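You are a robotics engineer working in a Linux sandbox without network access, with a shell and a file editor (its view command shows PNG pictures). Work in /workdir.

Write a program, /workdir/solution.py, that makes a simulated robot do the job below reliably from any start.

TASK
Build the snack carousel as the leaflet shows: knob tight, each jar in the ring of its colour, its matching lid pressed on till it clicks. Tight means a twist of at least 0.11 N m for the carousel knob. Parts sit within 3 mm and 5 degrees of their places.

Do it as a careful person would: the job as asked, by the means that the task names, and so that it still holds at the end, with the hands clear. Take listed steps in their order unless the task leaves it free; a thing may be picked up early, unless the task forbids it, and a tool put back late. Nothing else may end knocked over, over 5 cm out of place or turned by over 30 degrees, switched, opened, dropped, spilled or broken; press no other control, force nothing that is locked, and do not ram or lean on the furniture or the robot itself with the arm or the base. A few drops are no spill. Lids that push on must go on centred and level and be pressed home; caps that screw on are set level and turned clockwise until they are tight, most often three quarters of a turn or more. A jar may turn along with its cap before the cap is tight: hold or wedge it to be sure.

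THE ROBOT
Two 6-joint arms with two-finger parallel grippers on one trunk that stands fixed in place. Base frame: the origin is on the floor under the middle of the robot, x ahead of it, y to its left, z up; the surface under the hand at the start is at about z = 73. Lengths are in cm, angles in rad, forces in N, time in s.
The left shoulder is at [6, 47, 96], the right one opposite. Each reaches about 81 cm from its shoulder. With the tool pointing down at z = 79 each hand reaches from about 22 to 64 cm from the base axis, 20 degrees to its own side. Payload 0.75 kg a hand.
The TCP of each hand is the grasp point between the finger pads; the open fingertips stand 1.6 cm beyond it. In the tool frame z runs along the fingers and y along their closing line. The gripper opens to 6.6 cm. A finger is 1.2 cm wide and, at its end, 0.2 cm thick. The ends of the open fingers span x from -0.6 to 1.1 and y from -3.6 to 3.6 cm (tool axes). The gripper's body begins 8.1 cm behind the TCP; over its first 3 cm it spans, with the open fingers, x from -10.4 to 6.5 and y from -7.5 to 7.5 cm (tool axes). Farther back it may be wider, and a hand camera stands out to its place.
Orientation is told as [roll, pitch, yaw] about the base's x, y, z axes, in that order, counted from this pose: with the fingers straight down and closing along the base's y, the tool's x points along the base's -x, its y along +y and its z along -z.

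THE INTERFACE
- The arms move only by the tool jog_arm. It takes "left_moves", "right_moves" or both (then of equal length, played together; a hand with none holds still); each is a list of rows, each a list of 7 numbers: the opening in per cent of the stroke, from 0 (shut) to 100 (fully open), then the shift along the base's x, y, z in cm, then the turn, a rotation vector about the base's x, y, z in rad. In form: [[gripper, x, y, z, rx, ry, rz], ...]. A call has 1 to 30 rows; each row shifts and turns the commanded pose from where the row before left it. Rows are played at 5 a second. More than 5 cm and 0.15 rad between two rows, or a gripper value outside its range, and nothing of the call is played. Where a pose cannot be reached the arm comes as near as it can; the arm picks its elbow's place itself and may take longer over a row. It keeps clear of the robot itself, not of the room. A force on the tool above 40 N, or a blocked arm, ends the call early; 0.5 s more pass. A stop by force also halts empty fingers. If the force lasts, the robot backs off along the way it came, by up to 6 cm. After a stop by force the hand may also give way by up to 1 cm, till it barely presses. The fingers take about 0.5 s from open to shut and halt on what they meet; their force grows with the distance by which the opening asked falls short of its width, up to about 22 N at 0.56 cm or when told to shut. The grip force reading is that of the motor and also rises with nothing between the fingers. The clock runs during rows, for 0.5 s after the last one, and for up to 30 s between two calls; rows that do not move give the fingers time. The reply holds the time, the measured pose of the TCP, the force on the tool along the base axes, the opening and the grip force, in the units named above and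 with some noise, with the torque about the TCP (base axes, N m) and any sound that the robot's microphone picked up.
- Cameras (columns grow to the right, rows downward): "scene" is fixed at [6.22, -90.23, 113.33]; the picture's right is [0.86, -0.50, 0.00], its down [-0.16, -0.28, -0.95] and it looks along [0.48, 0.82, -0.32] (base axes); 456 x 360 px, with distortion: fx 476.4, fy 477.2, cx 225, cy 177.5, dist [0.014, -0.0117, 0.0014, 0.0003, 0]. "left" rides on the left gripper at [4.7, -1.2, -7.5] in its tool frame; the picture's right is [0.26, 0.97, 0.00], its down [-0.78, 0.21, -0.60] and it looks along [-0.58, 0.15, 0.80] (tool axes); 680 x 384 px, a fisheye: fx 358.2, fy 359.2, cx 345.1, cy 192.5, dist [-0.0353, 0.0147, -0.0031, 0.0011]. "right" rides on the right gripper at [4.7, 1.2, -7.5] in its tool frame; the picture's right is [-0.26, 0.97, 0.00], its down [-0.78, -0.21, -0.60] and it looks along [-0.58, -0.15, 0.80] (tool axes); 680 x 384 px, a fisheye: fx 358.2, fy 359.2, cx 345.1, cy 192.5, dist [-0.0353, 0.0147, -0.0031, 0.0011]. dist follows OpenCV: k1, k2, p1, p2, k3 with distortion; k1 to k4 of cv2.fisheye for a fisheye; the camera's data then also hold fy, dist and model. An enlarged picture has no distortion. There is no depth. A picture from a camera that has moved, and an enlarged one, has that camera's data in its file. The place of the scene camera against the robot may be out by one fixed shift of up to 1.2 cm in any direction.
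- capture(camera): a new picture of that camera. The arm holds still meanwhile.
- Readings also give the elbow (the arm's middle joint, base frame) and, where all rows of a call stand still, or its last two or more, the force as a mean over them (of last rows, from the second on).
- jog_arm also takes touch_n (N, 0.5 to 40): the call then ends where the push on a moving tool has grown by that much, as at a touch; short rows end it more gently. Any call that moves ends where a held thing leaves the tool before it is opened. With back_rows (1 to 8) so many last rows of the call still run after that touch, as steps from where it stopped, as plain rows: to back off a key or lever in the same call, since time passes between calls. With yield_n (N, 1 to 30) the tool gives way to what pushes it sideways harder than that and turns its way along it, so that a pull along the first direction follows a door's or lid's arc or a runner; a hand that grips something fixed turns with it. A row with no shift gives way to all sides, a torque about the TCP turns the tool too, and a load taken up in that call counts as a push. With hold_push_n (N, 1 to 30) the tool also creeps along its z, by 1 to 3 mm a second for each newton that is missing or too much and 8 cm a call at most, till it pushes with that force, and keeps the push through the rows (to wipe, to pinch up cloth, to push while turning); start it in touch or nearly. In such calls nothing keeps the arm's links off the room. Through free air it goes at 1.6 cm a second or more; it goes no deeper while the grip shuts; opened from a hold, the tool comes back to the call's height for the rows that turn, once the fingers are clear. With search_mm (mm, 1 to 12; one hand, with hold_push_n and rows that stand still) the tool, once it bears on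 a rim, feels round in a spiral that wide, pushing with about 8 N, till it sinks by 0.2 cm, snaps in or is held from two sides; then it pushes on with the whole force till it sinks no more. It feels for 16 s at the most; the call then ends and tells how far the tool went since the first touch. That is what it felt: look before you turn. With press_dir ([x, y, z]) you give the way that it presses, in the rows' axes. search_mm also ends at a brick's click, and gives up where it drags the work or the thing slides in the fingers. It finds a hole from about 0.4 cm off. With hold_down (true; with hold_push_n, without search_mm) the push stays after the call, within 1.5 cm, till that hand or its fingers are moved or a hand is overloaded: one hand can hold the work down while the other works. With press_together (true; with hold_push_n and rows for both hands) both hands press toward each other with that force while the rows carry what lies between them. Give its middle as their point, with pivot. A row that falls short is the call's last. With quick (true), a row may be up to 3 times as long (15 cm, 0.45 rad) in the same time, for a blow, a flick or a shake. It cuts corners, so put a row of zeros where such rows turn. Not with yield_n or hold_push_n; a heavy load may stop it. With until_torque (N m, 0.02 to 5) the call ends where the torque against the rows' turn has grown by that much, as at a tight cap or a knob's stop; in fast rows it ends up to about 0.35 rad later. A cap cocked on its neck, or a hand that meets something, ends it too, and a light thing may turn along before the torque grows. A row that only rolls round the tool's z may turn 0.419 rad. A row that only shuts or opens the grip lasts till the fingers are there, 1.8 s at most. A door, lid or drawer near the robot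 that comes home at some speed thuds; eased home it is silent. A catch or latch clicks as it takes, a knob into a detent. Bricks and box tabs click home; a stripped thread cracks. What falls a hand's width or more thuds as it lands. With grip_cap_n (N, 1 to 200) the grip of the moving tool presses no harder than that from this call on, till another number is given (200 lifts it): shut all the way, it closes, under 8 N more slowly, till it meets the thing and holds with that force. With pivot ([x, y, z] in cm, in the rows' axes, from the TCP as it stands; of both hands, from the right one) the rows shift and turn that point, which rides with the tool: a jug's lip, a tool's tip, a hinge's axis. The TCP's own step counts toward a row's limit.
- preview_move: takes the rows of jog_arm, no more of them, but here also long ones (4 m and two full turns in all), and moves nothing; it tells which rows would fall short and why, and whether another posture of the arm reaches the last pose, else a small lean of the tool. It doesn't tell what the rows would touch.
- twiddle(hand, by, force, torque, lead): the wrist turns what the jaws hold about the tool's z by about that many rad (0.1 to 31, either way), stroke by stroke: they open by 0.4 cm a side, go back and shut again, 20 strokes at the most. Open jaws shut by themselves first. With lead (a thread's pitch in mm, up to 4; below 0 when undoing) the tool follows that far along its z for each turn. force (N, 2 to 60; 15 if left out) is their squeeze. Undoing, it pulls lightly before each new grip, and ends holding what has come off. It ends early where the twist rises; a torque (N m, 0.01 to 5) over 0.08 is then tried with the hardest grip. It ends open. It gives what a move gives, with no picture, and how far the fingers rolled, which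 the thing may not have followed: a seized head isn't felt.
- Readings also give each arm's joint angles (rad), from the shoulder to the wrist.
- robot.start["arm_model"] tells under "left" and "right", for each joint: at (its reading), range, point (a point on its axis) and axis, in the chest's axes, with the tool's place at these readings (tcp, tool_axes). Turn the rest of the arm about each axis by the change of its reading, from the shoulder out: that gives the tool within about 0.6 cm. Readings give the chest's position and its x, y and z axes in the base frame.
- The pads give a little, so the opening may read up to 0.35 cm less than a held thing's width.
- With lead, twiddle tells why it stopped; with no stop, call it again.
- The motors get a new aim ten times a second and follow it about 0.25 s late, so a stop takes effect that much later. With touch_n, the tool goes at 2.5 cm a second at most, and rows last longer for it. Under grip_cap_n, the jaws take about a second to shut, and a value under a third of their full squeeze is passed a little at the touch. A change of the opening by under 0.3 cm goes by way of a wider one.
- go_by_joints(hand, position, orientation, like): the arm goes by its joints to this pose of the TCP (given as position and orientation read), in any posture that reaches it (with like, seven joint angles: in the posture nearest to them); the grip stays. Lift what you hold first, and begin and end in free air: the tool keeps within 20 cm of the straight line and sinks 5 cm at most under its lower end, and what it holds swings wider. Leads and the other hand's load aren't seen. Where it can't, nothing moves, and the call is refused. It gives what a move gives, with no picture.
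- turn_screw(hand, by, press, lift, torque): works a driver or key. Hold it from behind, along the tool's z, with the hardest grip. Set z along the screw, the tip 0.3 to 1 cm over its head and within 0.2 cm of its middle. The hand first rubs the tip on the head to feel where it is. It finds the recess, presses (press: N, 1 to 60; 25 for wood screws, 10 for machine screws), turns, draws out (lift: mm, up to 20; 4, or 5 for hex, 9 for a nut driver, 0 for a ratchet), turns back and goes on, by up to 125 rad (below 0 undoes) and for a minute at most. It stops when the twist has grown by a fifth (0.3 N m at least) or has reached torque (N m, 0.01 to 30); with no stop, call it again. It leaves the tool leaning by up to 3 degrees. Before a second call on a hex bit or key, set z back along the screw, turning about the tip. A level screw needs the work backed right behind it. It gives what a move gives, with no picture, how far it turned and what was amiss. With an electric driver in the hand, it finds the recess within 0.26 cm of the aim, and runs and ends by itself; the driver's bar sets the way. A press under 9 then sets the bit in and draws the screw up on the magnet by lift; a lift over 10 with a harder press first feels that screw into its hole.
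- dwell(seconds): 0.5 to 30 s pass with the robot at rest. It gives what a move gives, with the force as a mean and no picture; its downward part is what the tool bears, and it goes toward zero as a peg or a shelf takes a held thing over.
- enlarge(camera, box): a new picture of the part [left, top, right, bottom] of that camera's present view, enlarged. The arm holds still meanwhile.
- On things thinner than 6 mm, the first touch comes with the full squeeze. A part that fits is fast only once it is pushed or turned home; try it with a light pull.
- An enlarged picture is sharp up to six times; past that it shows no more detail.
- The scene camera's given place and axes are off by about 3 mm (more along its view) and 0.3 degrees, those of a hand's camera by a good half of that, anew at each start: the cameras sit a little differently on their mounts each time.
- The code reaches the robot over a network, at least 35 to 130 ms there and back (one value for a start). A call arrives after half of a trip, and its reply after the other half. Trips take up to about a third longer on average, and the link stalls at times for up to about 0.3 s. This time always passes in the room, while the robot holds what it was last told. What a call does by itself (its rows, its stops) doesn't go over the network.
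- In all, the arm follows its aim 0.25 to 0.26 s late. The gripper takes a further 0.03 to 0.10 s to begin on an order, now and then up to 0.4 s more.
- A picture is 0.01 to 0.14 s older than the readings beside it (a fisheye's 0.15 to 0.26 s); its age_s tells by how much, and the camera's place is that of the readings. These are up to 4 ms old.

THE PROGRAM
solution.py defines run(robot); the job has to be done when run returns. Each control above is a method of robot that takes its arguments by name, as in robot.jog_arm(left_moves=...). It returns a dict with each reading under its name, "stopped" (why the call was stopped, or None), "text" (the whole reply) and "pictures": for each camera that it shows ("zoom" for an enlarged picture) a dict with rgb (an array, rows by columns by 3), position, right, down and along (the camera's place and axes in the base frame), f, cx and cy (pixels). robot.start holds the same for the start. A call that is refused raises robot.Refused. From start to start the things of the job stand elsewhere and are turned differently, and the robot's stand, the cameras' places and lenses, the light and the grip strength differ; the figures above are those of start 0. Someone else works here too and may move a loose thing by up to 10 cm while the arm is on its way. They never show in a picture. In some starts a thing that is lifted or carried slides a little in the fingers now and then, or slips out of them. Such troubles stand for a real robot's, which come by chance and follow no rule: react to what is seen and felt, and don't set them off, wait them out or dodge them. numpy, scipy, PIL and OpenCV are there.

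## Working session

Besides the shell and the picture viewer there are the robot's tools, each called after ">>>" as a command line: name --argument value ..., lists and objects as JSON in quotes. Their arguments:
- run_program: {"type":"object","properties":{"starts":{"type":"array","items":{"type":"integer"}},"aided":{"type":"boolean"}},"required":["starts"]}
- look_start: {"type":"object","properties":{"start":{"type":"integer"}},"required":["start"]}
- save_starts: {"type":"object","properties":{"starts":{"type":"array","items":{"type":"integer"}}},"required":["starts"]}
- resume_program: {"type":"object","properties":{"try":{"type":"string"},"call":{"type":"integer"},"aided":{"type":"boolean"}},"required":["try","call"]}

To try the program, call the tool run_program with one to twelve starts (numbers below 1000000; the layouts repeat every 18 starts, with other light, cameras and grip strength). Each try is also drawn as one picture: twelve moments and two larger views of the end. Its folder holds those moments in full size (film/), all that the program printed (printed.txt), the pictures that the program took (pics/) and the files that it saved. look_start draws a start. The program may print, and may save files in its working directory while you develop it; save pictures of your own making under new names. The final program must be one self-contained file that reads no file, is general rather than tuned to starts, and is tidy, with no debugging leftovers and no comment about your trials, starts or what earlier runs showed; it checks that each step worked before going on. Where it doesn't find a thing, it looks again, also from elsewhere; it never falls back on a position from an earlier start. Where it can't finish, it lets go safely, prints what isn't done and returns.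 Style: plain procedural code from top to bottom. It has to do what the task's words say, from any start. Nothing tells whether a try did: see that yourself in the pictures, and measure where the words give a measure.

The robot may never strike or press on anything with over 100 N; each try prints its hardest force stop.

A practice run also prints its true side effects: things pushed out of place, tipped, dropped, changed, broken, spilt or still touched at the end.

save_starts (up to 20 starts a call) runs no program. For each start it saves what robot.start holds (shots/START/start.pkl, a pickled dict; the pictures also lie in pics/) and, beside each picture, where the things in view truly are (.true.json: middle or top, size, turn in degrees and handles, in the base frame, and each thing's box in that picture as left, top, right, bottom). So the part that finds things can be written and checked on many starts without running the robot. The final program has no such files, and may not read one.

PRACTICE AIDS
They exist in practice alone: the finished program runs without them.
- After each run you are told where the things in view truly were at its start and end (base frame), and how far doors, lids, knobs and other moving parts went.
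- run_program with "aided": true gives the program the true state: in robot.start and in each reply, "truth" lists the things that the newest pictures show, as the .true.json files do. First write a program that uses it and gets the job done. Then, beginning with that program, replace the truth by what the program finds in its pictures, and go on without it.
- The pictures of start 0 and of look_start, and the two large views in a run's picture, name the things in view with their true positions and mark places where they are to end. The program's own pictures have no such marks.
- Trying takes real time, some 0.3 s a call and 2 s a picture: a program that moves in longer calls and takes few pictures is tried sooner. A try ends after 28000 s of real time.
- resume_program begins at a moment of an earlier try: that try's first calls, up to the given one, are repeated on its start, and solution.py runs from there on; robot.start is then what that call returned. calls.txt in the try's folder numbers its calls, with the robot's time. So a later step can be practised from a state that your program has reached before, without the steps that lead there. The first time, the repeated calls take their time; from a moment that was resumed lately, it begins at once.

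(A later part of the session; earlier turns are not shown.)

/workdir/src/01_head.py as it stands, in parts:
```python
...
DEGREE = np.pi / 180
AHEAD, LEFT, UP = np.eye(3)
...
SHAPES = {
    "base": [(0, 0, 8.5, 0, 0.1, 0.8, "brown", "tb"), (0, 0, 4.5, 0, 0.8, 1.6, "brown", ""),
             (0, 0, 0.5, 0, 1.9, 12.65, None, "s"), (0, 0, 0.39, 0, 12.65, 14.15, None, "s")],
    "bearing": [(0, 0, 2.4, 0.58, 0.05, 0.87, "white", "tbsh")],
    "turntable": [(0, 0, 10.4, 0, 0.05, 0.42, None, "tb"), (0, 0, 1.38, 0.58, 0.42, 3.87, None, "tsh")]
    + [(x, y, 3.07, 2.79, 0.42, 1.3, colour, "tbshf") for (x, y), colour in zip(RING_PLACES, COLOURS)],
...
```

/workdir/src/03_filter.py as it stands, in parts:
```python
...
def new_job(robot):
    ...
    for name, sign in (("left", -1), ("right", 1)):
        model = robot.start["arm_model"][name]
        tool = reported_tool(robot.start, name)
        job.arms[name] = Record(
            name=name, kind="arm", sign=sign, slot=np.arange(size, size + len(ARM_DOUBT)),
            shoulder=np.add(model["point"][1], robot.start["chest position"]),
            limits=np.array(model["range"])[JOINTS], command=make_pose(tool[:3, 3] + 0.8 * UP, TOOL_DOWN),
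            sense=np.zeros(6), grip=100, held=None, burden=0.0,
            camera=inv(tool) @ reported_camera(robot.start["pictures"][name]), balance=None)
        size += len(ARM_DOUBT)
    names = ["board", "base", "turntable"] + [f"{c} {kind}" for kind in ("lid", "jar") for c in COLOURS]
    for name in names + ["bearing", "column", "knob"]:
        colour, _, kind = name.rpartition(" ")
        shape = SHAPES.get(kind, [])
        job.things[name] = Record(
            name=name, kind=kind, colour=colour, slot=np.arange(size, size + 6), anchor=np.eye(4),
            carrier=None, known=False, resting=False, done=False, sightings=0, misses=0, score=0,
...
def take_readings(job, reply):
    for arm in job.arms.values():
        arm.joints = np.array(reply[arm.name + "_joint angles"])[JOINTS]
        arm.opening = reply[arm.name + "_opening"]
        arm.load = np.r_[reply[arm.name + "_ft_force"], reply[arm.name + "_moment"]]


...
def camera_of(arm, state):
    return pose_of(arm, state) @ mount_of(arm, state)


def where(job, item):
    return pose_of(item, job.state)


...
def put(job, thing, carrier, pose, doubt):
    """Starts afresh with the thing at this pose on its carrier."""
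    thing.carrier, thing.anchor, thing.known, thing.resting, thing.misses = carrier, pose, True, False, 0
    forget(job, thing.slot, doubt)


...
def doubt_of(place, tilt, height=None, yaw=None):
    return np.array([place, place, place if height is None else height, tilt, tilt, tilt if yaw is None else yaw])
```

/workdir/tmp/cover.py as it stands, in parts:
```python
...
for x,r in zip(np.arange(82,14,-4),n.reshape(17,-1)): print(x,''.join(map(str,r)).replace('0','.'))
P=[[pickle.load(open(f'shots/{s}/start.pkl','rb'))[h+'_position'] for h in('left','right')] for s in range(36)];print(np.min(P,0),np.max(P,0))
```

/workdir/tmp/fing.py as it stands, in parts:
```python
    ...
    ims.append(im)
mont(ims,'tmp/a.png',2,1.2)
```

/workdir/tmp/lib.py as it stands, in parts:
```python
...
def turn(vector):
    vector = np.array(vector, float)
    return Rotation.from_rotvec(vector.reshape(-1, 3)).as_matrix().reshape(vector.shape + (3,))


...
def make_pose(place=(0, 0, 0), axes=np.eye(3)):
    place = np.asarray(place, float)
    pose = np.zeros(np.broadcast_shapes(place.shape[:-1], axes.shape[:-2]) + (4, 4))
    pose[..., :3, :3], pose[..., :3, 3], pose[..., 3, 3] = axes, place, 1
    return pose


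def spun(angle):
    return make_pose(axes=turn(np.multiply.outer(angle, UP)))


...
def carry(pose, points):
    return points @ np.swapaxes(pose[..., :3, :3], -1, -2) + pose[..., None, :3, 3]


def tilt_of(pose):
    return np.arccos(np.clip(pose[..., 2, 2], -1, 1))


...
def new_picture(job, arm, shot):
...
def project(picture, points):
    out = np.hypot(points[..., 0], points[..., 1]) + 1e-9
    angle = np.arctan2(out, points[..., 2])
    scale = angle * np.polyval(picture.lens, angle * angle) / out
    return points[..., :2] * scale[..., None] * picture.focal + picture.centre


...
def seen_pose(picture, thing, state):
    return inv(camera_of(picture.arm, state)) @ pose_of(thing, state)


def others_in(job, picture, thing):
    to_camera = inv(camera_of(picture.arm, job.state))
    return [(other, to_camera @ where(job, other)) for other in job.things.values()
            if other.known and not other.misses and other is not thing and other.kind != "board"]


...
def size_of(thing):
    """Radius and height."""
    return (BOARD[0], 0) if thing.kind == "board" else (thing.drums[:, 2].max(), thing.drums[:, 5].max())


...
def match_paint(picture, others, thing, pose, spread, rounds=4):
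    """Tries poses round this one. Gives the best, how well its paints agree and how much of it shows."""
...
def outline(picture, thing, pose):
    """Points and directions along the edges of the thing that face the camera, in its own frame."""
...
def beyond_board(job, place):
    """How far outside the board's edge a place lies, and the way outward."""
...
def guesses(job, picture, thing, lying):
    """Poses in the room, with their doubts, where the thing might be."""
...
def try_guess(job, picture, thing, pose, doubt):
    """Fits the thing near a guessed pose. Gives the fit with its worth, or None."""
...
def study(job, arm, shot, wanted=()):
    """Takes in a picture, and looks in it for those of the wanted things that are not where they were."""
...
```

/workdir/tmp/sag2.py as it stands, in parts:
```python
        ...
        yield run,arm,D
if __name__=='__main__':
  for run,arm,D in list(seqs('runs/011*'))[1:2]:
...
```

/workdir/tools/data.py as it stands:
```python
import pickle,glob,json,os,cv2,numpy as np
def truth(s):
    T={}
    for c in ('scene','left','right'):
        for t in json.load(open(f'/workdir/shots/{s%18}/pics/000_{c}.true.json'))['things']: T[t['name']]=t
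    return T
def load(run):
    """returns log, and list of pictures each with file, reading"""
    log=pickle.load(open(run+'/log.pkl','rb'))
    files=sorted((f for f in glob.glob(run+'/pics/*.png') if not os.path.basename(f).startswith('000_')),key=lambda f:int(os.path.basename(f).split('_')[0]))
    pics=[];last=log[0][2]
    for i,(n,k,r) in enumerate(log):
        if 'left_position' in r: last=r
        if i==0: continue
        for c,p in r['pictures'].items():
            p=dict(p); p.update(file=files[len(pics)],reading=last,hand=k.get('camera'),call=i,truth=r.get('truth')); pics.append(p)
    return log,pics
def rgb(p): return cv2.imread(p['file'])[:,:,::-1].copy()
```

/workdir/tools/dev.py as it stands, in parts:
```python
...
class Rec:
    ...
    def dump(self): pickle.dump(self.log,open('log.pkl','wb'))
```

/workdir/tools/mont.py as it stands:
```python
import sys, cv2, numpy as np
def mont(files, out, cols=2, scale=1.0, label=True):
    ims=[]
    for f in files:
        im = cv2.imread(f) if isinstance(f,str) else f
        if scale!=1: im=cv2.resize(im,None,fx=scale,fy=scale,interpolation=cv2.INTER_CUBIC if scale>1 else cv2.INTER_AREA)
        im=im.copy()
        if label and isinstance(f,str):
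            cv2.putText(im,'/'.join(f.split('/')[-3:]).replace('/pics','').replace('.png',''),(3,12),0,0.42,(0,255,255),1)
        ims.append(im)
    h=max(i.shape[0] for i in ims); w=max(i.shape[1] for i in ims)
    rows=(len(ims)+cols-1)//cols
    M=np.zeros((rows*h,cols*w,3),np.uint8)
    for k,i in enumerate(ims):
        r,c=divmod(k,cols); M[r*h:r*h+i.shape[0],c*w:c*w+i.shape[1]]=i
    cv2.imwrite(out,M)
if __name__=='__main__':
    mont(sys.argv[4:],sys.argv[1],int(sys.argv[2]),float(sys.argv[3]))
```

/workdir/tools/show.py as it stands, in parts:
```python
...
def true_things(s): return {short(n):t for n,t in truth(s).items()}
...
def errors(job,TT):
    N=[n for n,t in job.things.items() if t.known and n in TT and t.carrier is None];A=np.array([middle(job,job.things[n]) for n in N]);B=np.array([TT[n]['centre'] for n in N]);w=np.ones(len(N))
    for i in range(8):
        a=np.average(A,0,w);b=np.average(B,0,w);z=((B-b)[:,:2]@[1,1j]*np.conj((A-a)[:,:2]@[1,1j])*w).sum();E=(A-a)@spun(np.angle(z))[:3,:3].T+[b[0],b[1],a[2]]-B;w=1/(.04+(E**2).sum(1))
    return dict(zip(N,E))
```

View /workdir/tmp/s21.png

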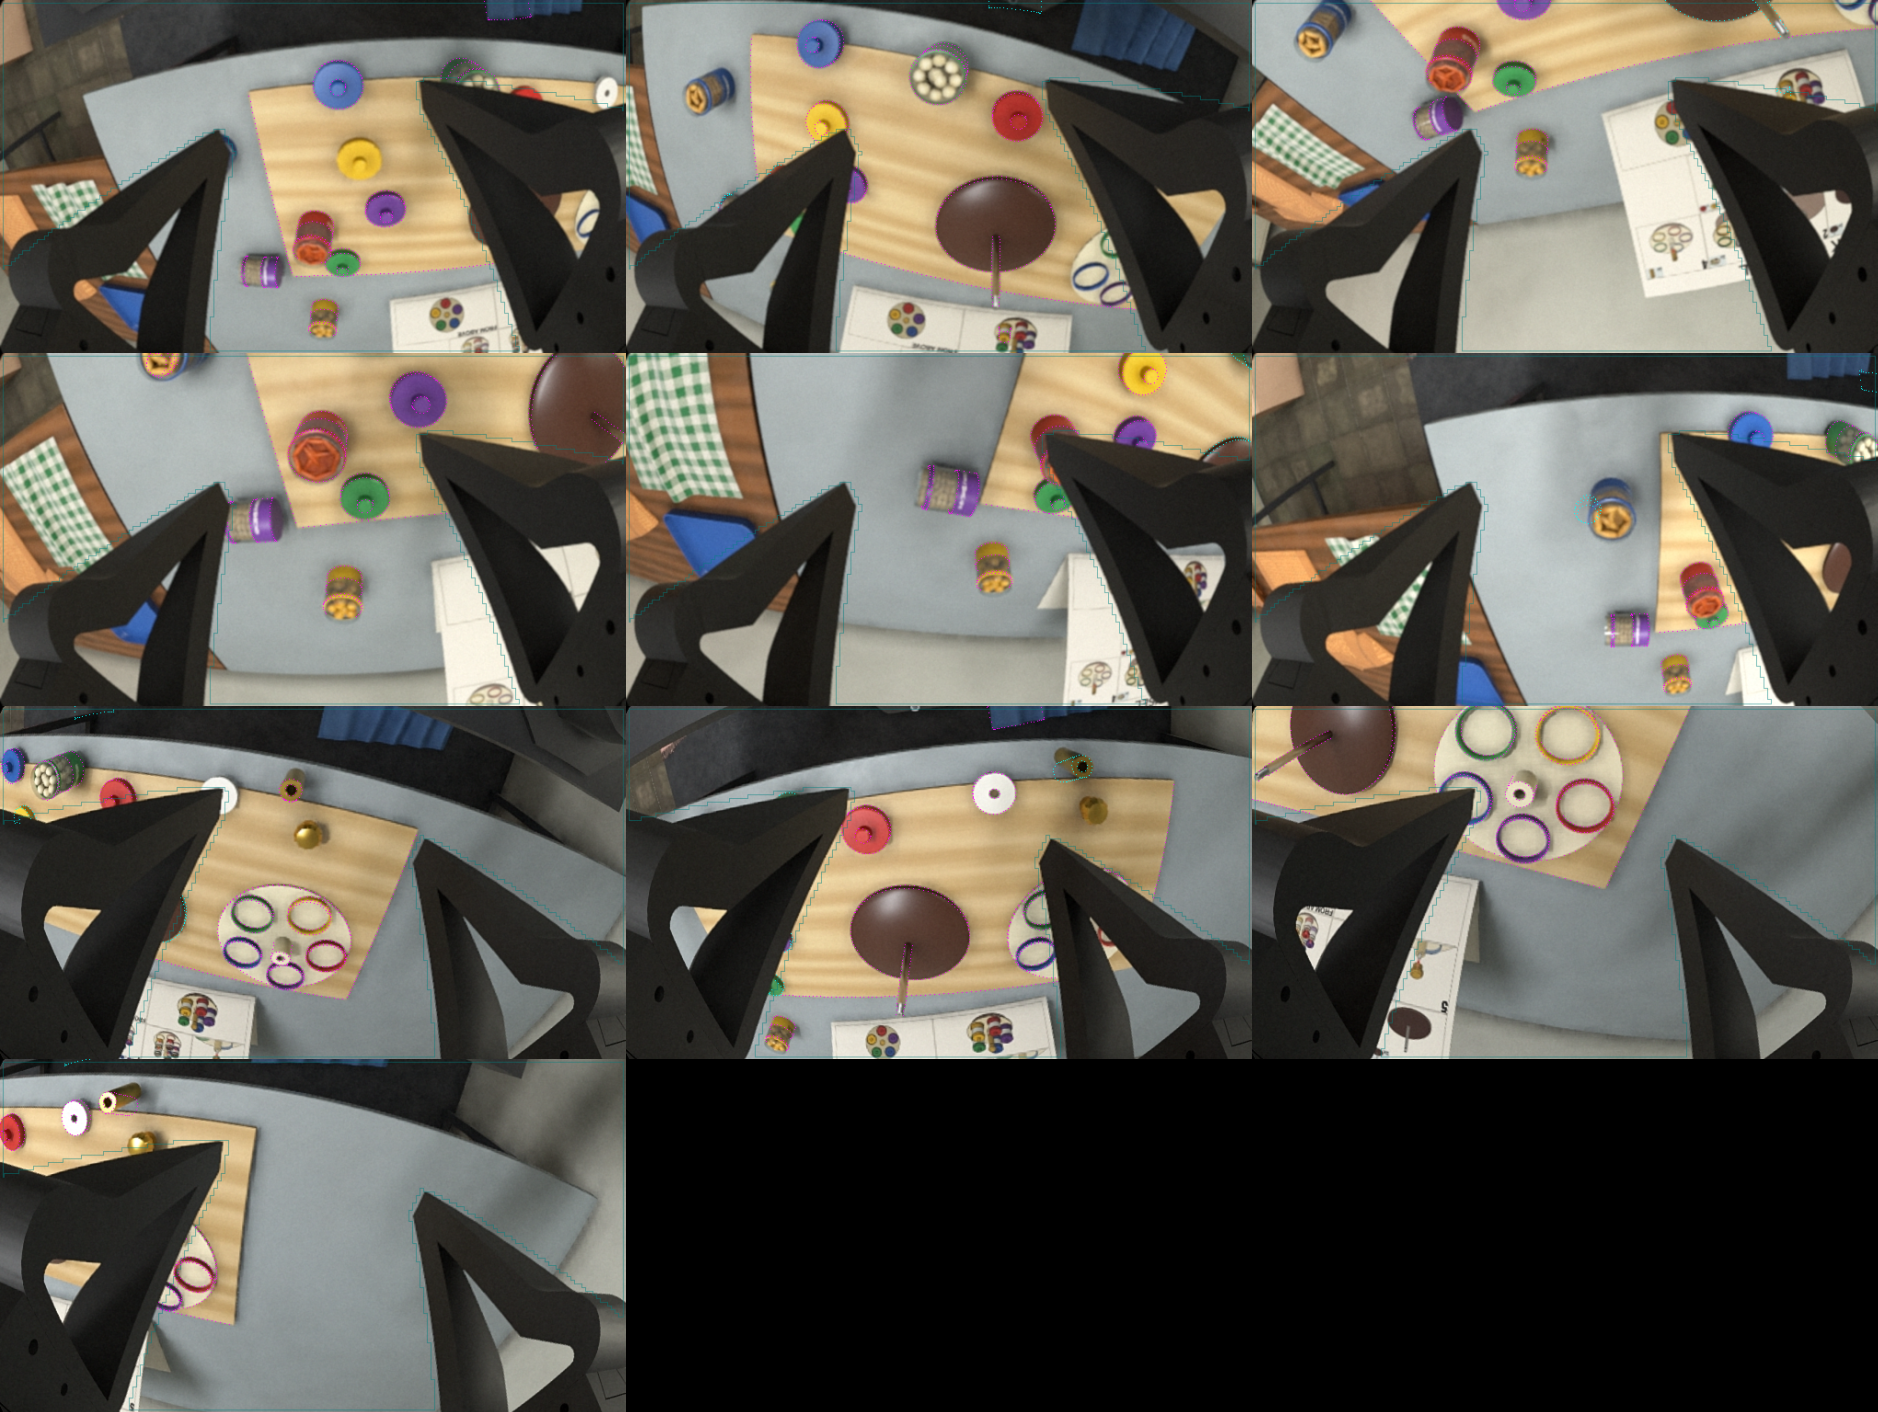

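```bash
cd /workdir && export OMP_NUM_THREADS=1 && (python3 tools/survey_test.py runs/010_start{19,21,23,24} runs/006_start0 > tmp/o1 2>&1 & python3 tools/survey_test.py runs/010_start{26,32} runs/006_start{10,13} > tmp/o2 2>&1; wait; cat tmp/o1 tmp/o2)
```

```text
runs/010_start19 13s unknown [] median err [0.03 0.09 0.05]
    purple lid [-0.02 -0.27  0.04] tilt 0/0 4 0
    purple jar [0.24 0.35 0.32] tilt 13/0 3 0
runs/010_start21 10s unknown [] median err [0.09 0.11 0.05]
    blue lid [-0.16 -0.04  0.12] tilt 5/0 4 0
    yellow jar [ 0.22 -0.11 -0.  ] tilt 0/0 6 0
    green jar [-0.07  0.04  0.27] tilt 1/0 4 0
    blue jar [-18.32  59.56  -0.88] tilt 94/0 2 0
    purple jar [ 0.12 -0.24 -0.12] tilt 89/90 5 0
    column [0.91 0.11 0.09] tilt 19/0 3 0
    knob [  5.48 -71.91  -0.85] tilt 0/0 1 0
runs/010_start23 8s unknown [] median err [0.07 0.09 0.04]
    green lid [ 0.12 -0.26 -0.01] tilt 10/10 5 0
    red jar [ 0.24 -0.09  0.01] tilt 0/0 5 0
    blue jar [-22.72  51.89  -1.81] tilt 91/0 2 0
    purple jar [ 0.31 -0.17 -0.  ] tilt 0/0 7 0
    bearing [-0.01  0.11  0.06] tilt 16/22 4 0
runs/010_start24 10s unknown ['yellow lid'] median err [0.05 0.09 0.05]
    red lid [-0.13  0.03 -0.  ] tilt 6/0 3 0
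    blue jar [-14.35  44.31  -1.97] tilt 93/0 1 0
    column [36.33 -9.41 -2.24] tilt 80/0 1 0
    knob [ 17.33 -55.69   0.93] tilt 90/0 1 0
runs/006_start0 12s unknown [] median err [0.05 0.08 0.04]
runs/010_start26 9s unknown [] median err [0.04 0.08 0.04]
runs/010_start32 8s unknown [] median err [0.04 0.08 0.04]
    green lid [-0.2  -0.07  0.01] tilt 8/0 4 0
    purple lid [-0.1   0.15 -0.03] tilt 4/0 3 0
runs/006_start10 17s unknown [] median err [1.72 1.1  0.05]
    turntable [-2.43  2.1   0.03] tilt 0/0 6 0
    red lid [-3.13  3.   -0.67] tilt 3/0 6 0
    yellow lid [-2.46  3.18  0.05] tilt 0/0 1 0
    purple lid [-1.01 -0.02  0.76] tilt 2/0 5 1
    red jar [ 0.08 -0.32  0.17] tilt 11/0 6 0
    yellow jar [7.13 1.87 0.61] tilt 1/0 4 0
    blue jar [-27.1   18.99  -1.68] tilt 90/0 1 0
    bearing [-2.47  2.21  0.9 ] tilt 2/0 5 0
    column [-3.31  2.78 -0.04] tilt 0/0 3 0
    knob [ 22.62 -55.09  -0.03] tilt 91/0 1 0
runs/006_start13 12s unknown [] median err [0.12 0.11 0.05]
    red lid [-0.15  0.13  0.32] tilt 3/0 1 0
    yellow lid [ 0.13 -0.26  0.03] tilt 0/0 3 0
    green lid [ 0.02 -0.26  0.05] tilt 0/0 4 0
    red jar [-26.94   4.94  -2.68] tilt 18/0 3 0
    blue jar [-0.19 -0.18  0.11] tilt 3/0 4 0
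    bearing [-0.12  0.2   0.39] tilt 9/0 4 0
    knob [-0.15  0.25  0.03] tilt 0/0 2 0
```

```bash
cd /workdir && cat > tools/cases.py <<'EOF'
"""pictures with known true camera pose -> tmp/cases.pkl (job in the truth's frame per picture)"""
from show import *
import glob,copy
def true_pose(job,t,T):
    c=np.array(T['centre'],float);h={'knob':3.3,'lid':2.7,'base':14.2,'board':-.9,'bearing':.9,'turntable':3.9}.get(t.kind) or size_of(t)[1];R=np.eye(3)
    if t.kind=='turntable': R=spun((T['yaw']-90)*DEGREE)[:3,:3]
    if T['tilt']>2: R=turn(np.cross(UP,beyond_board(job,c)[1])*T['tilt']*DEGREE);return make_pose(c-R[:,2]*h/2,R)
    return make_pose([*c[:2],73.9 if c[2]-h/2>73.45 else 73],R)
def true_job(start,s):
    job=new_job(Record(start=start));TT=true_things(s)
    for n,t in job.things.items():
        if n in TT: put(job,t,None,true_pose(job,t,TT[n]),doubt_of(.04,.001,.01,.01*(n!='board')) if TT[n]['tilt']<=2 else doubt_of(.2,.04));t.resting=True
    return job
if __name__=='__main__':
  out=[]
  for run in sorted(glob.glob('runs/010_*')+glob.glob('runs/006_*')):
    s=int(run.split('start')[1]);log,pics=load(run);job=true_job(log[0][2],s);I=[5,4,3,2,1,0,11,10,8,6] if '010_' in run else list(range(0,26,2))+list(range(43,69,2))
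    for k in(0,1):
      for i in I:
        p=dict(pics[i],rgb=rgb(pics[i]));arm=job.arms[p['hand']];take_readings(job,p['reading']);seen=study(job,arm,p)
        if k: out.append((s,i,copy.deepcopy(job),pics[i],seen))
    print(run,{n:e for n,e in errors(job,true_things(s)).items() if norm(e)>.3},[n for n,t in job.things.items() if not t.known])
  for s in range(36):
    st=pickle.load(open(f'shots/{s}/start.pkl','rb'));job=true_job(st,s);job.robot=None
    for h in('left','right'):
        for k in(0,1): seen=study(job,job.arms[h],st['pictures'][h])
        p={k:v for k,v in st['pictures'][h].items() if k!='rgb'};p.update(file=f'shots/{s}/pics/000_{h}.png',hand=h);out.append((s,h,copy.deepcopy(job),p,seen))
    print(s,{n:e for n,e in errors(job,true_things(s)).items() if norm(e)>.3},[n for n,t in job.things.items() if t.misses],end=';')
  pickle.dump(out,open('tmp/cases.pkl','wb'))
EOF
cat > tools/cands.py <<'EOF'
from show import *
import copy
from multiprocessing import Pool
cases=pickle.load(open('tmp/cases.pkl','rb'))
def refresh(job):
    for t in job.things.values():
        sh=SHAPES.get(t.kind,[]);t.drums=np.array([d[:6] for d in sh]);t.edges=[d[7] for d in sh];t.paints=[t.colour if d[6]=='own' else d[6] for d in sh]
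def one(k):
    s,i,job,p,seen=cases[k];job=copy.deepcopy(job);refresh(job);arm=job.arms[p['hand']];pic=new_picture(job,arm,dict(p,rgb=rgb(p)));C=[];V=[]
    small=[t for t in job.things.values() if size_of(t)[0]<5];true={t.name:where(job,t) for t in small if t.known};mid=lambda t,T:T[:3,3]+T[:3,2]*size_of(t)[1]/2
    for t in small:
        if t.known:
            T=seen_pose(pic,t,job.state)
            if T[2,3]>0:
                m=match_paint(pic,others_in(job,pic,t),t,T,np.eye(6)*1e-8,1)
                if m.shown>.9: V.append(dict(k=k,name=t.name,kind=t.kind,m=m.score,uv=project(pic,mid(t,T)),dist=norm(T[:3,3])))
    for t in small: t.known=False
    for t in small:
        for lying in (0,1) if t.kind in('jar','column','knob') else (0,):
            for g in guesses(job,pic,t,lying):
                f=try_guess(job,pic,t,*g)
                if f:
                    T=camera_of(arm,job.state)@f.pose;D={n:norm(mid(t,T)-mid(job.things[n],P)) for n,P in true.items()};near=min(D,key=D.get);ang=np.degrees(tilt_of(inv(T)@true[near]))
                    C.append(dict(k=k,name=t.name,kind=t.kind,near=near if D[near]<6 else '-',good=near==t.name and D[near]<1.5 and ang<40,err=D[near],ang=ang,m=f.match.score,e=f.score,even=f.match.evenness,shown=f.match.shown,lying=lying,dist=norm(f.pose[:3,3]),worth=f.worth,uv=project(pic,mid(t,f.pose)),pts=project(pic,carry(f.pose,outline(pic,t,f.pose)[0])),has=t.name in true))
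    return C,V
def crop(c,txt):
    im=cv2.imread(cases[c['k']][3]['file']);sc=c['dist']/358*150/12;M=np.array([[sc,0,75-sc*c['uv'][0]],[0,sc,75-sc*c['uv'][1]]]);im=cv2.warpAffine(im,M,(150,150),flags=cv2.INTER_CUBIC)
    for u in c.get('pts',[]): cv2.circle(im,tuple(np.round(M@np.r_[u,1]).astype(int)),0,(255,0,255),-1)
    cv2.putText(im,txt,(1,10),0,.36,(0,0,0),3);cv2.putText(im,txt,(1,10),0,.36,(0,255,255),1);return im
if __name__=='__main__':
    R=Pool(2).map(one,range(len(cases)),4);C=sum((r[0] for r in R),[]);V=sum((r[1] for r in R),[]);pickle.dump((C,V),open('tmp/cands.pkl','wb'));ims=[]
    for kind in('lid','jar','bearing','column','knob'):
        best=[max([c for c in C if c['k']==v['k'] and c['name']==v['name'] and c['good']],key=lambda c:c['worth'],default=dict(v,worth=0,e=0,even=0,err=0,ang=0)) for v in V if v['kind']==kind]
        bad=sorted([c for c in C if c['kind']==kind and c['near']!=c['name'] and c['has']],key=lambda c:-c['worth']);bad=list({(c['k'],c['near']):c for c in bad[::-1]}.values());bad.sort(key=lambda c:-c['worth'])
        print(kind,len(best),*[f'{n} {np.percentile([b[n] for b in best],[3,10,25,50,90])}' for n in('worth','m','e','even')],'err',np.percentile([b['err'] for b in best],[50,90,99]),np.percentile([b['ang'] for b in best],[80,95,99]))
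        for l in(0,1): print('    bad',l,np.array([c['worth'] for c in bad if c['lying']==l][:12]))
        ims+=[crop(c,'%d %.2f m%.2f e%.2f'%(c['k'],c['worth'],c['m'],c['e'])) for c in sorted(best,key=lambda c:c['worth'])[:12]+(bad+best)[:12]]
    mont(ims,'tmp/a.png',12)
EOF
export OMP_NUM_THREADS=1; time python3 tools/cases.py; time python3 tools/cands.py
```

```text
runs/006_start0 {} []
runs/006_start10 {'purple lid': array([-1.91,  1.86, -2.37])} []
runs/006_start13 {} []
runs/010_start19 {} []
runs/010_start21 {} []
runs/010_start23 {} []
runs/010_start24 {} []
runs/010_start26 {} []
runs/010_start32 {} []
0 {} ['blue jar'];1 {} [];2 {} [];3 {} [];4 {} [];5 {} ['blue jar'];6 {} [];7 {} [];8 {} [];9 {} [];10 {} ['blue jar'];11 {} [];12 {} [];13 {} ['purple jar'];14 {} [];15 {} [];16 {} [];17 {} [];18 {} [];19 {} [];20 {} [];21 {} [];22 {} [];23 {} ['blue jar'];24 {} [];25 {} [];26 {} [];27 {} [];28 {} [];29 {} [];30 {} ['blue jar'];31 {} [];32 {} [];33 {} [];34 {} [];35 {} [];lid 325 worth [0.   0.45 0.54 0.61 0.7 ] m [0.72 0.86 0.91 0.92 0.93] e [0.   0.52 0.6  0.67 0.76] even [0.   0.81 0.87 0.9  0.94] err [0.33 0.96 1.41] [1.85 3.76 9.45]
    bad 0 [0.5  0.42 0.42 0.41 0.41 0.4  0.4  0.4  0.4  0.4  0.39 0.39]
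    bad 1 []
jar 344 worth [0.   0.   0.29 0.38 0.51] m [0.16 0.37 0.56 0.7  0.83] e [0.   0.   0.5  0.55 0.65] even [0.   0.   0.67 0.75 0.84] err [0.38 1.12 1.43] [ 1.67  2.99 15.57]
    bad 0 [0.76 0.73 0.7  0.7  0.68 0.66 0.66 0.66 0.64 0.63 0.61 0.59]
    bad 1 [0.53 0.53 0.49 0.48 0.48 0.46 0.45 0.45 0.42 0.42 0.42 0.39]
bearing 56 worth [0.   0.   0.   0.52 0.66] m [-0.1  -0.02  0.72  0.83  0.92] e [0.   0.   0.   0.64 0.77] even [0.   0.   0.   0.96 0.99] err [0.09 0.69 1.26] [ 3.06 11.28 17.1 ]
    bad 0 [0.33 0.33 0.31 0.31 0.3  0.29 0.29 0.27 0.26 0.25 0.25 0.25]
    bad 1 []
column 48 worth [0.   0.   0.35 0.51 0.62] m [0.   0.26 0.62 0.82 0.89] e [0.   0.   0.51 0.64 0.74] even [0.   0.   0.61 0.78 0.91] err [0.24 1.18 1.33] [ 1.66 19.4  23.45]
    bad 0 [0.51 0.5  0.46 0.46 0.44 0.44 0.43 0.43 0.42 0.4  0.4  0.38]
    bad 1 [0.48 0.45 0.43 0.43 0.42 0.41 0.4  0.4  0.4  0.39 0.39 0.39]
knob 62 worth [0.   0.   0.   0.45 0.54] m [-0.03 -0.    0.7   0.8   0.88] e [0.   0.   0.   0.56 0.64] even [0.   0.   0.   0.72 0.83] err [0.28 1.05 1.28] [ 1.58  4.55 10.05]
    bad 0 [0.34 0.31 0.3  0.28 0.27 0.25 0.25 0.24 0.24 0.23 0.23 0.23]
    bad 1 [0.39 0.38 0.36 0.35 0.34 0.33 0.32 0.32 0.32 0.31 0.31 0.31]
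real	3m30.620s
user	3m26.715s
sys	0m3.719s

real	5m55.997s
user	11m29.891s
sys	0m3.105s
```

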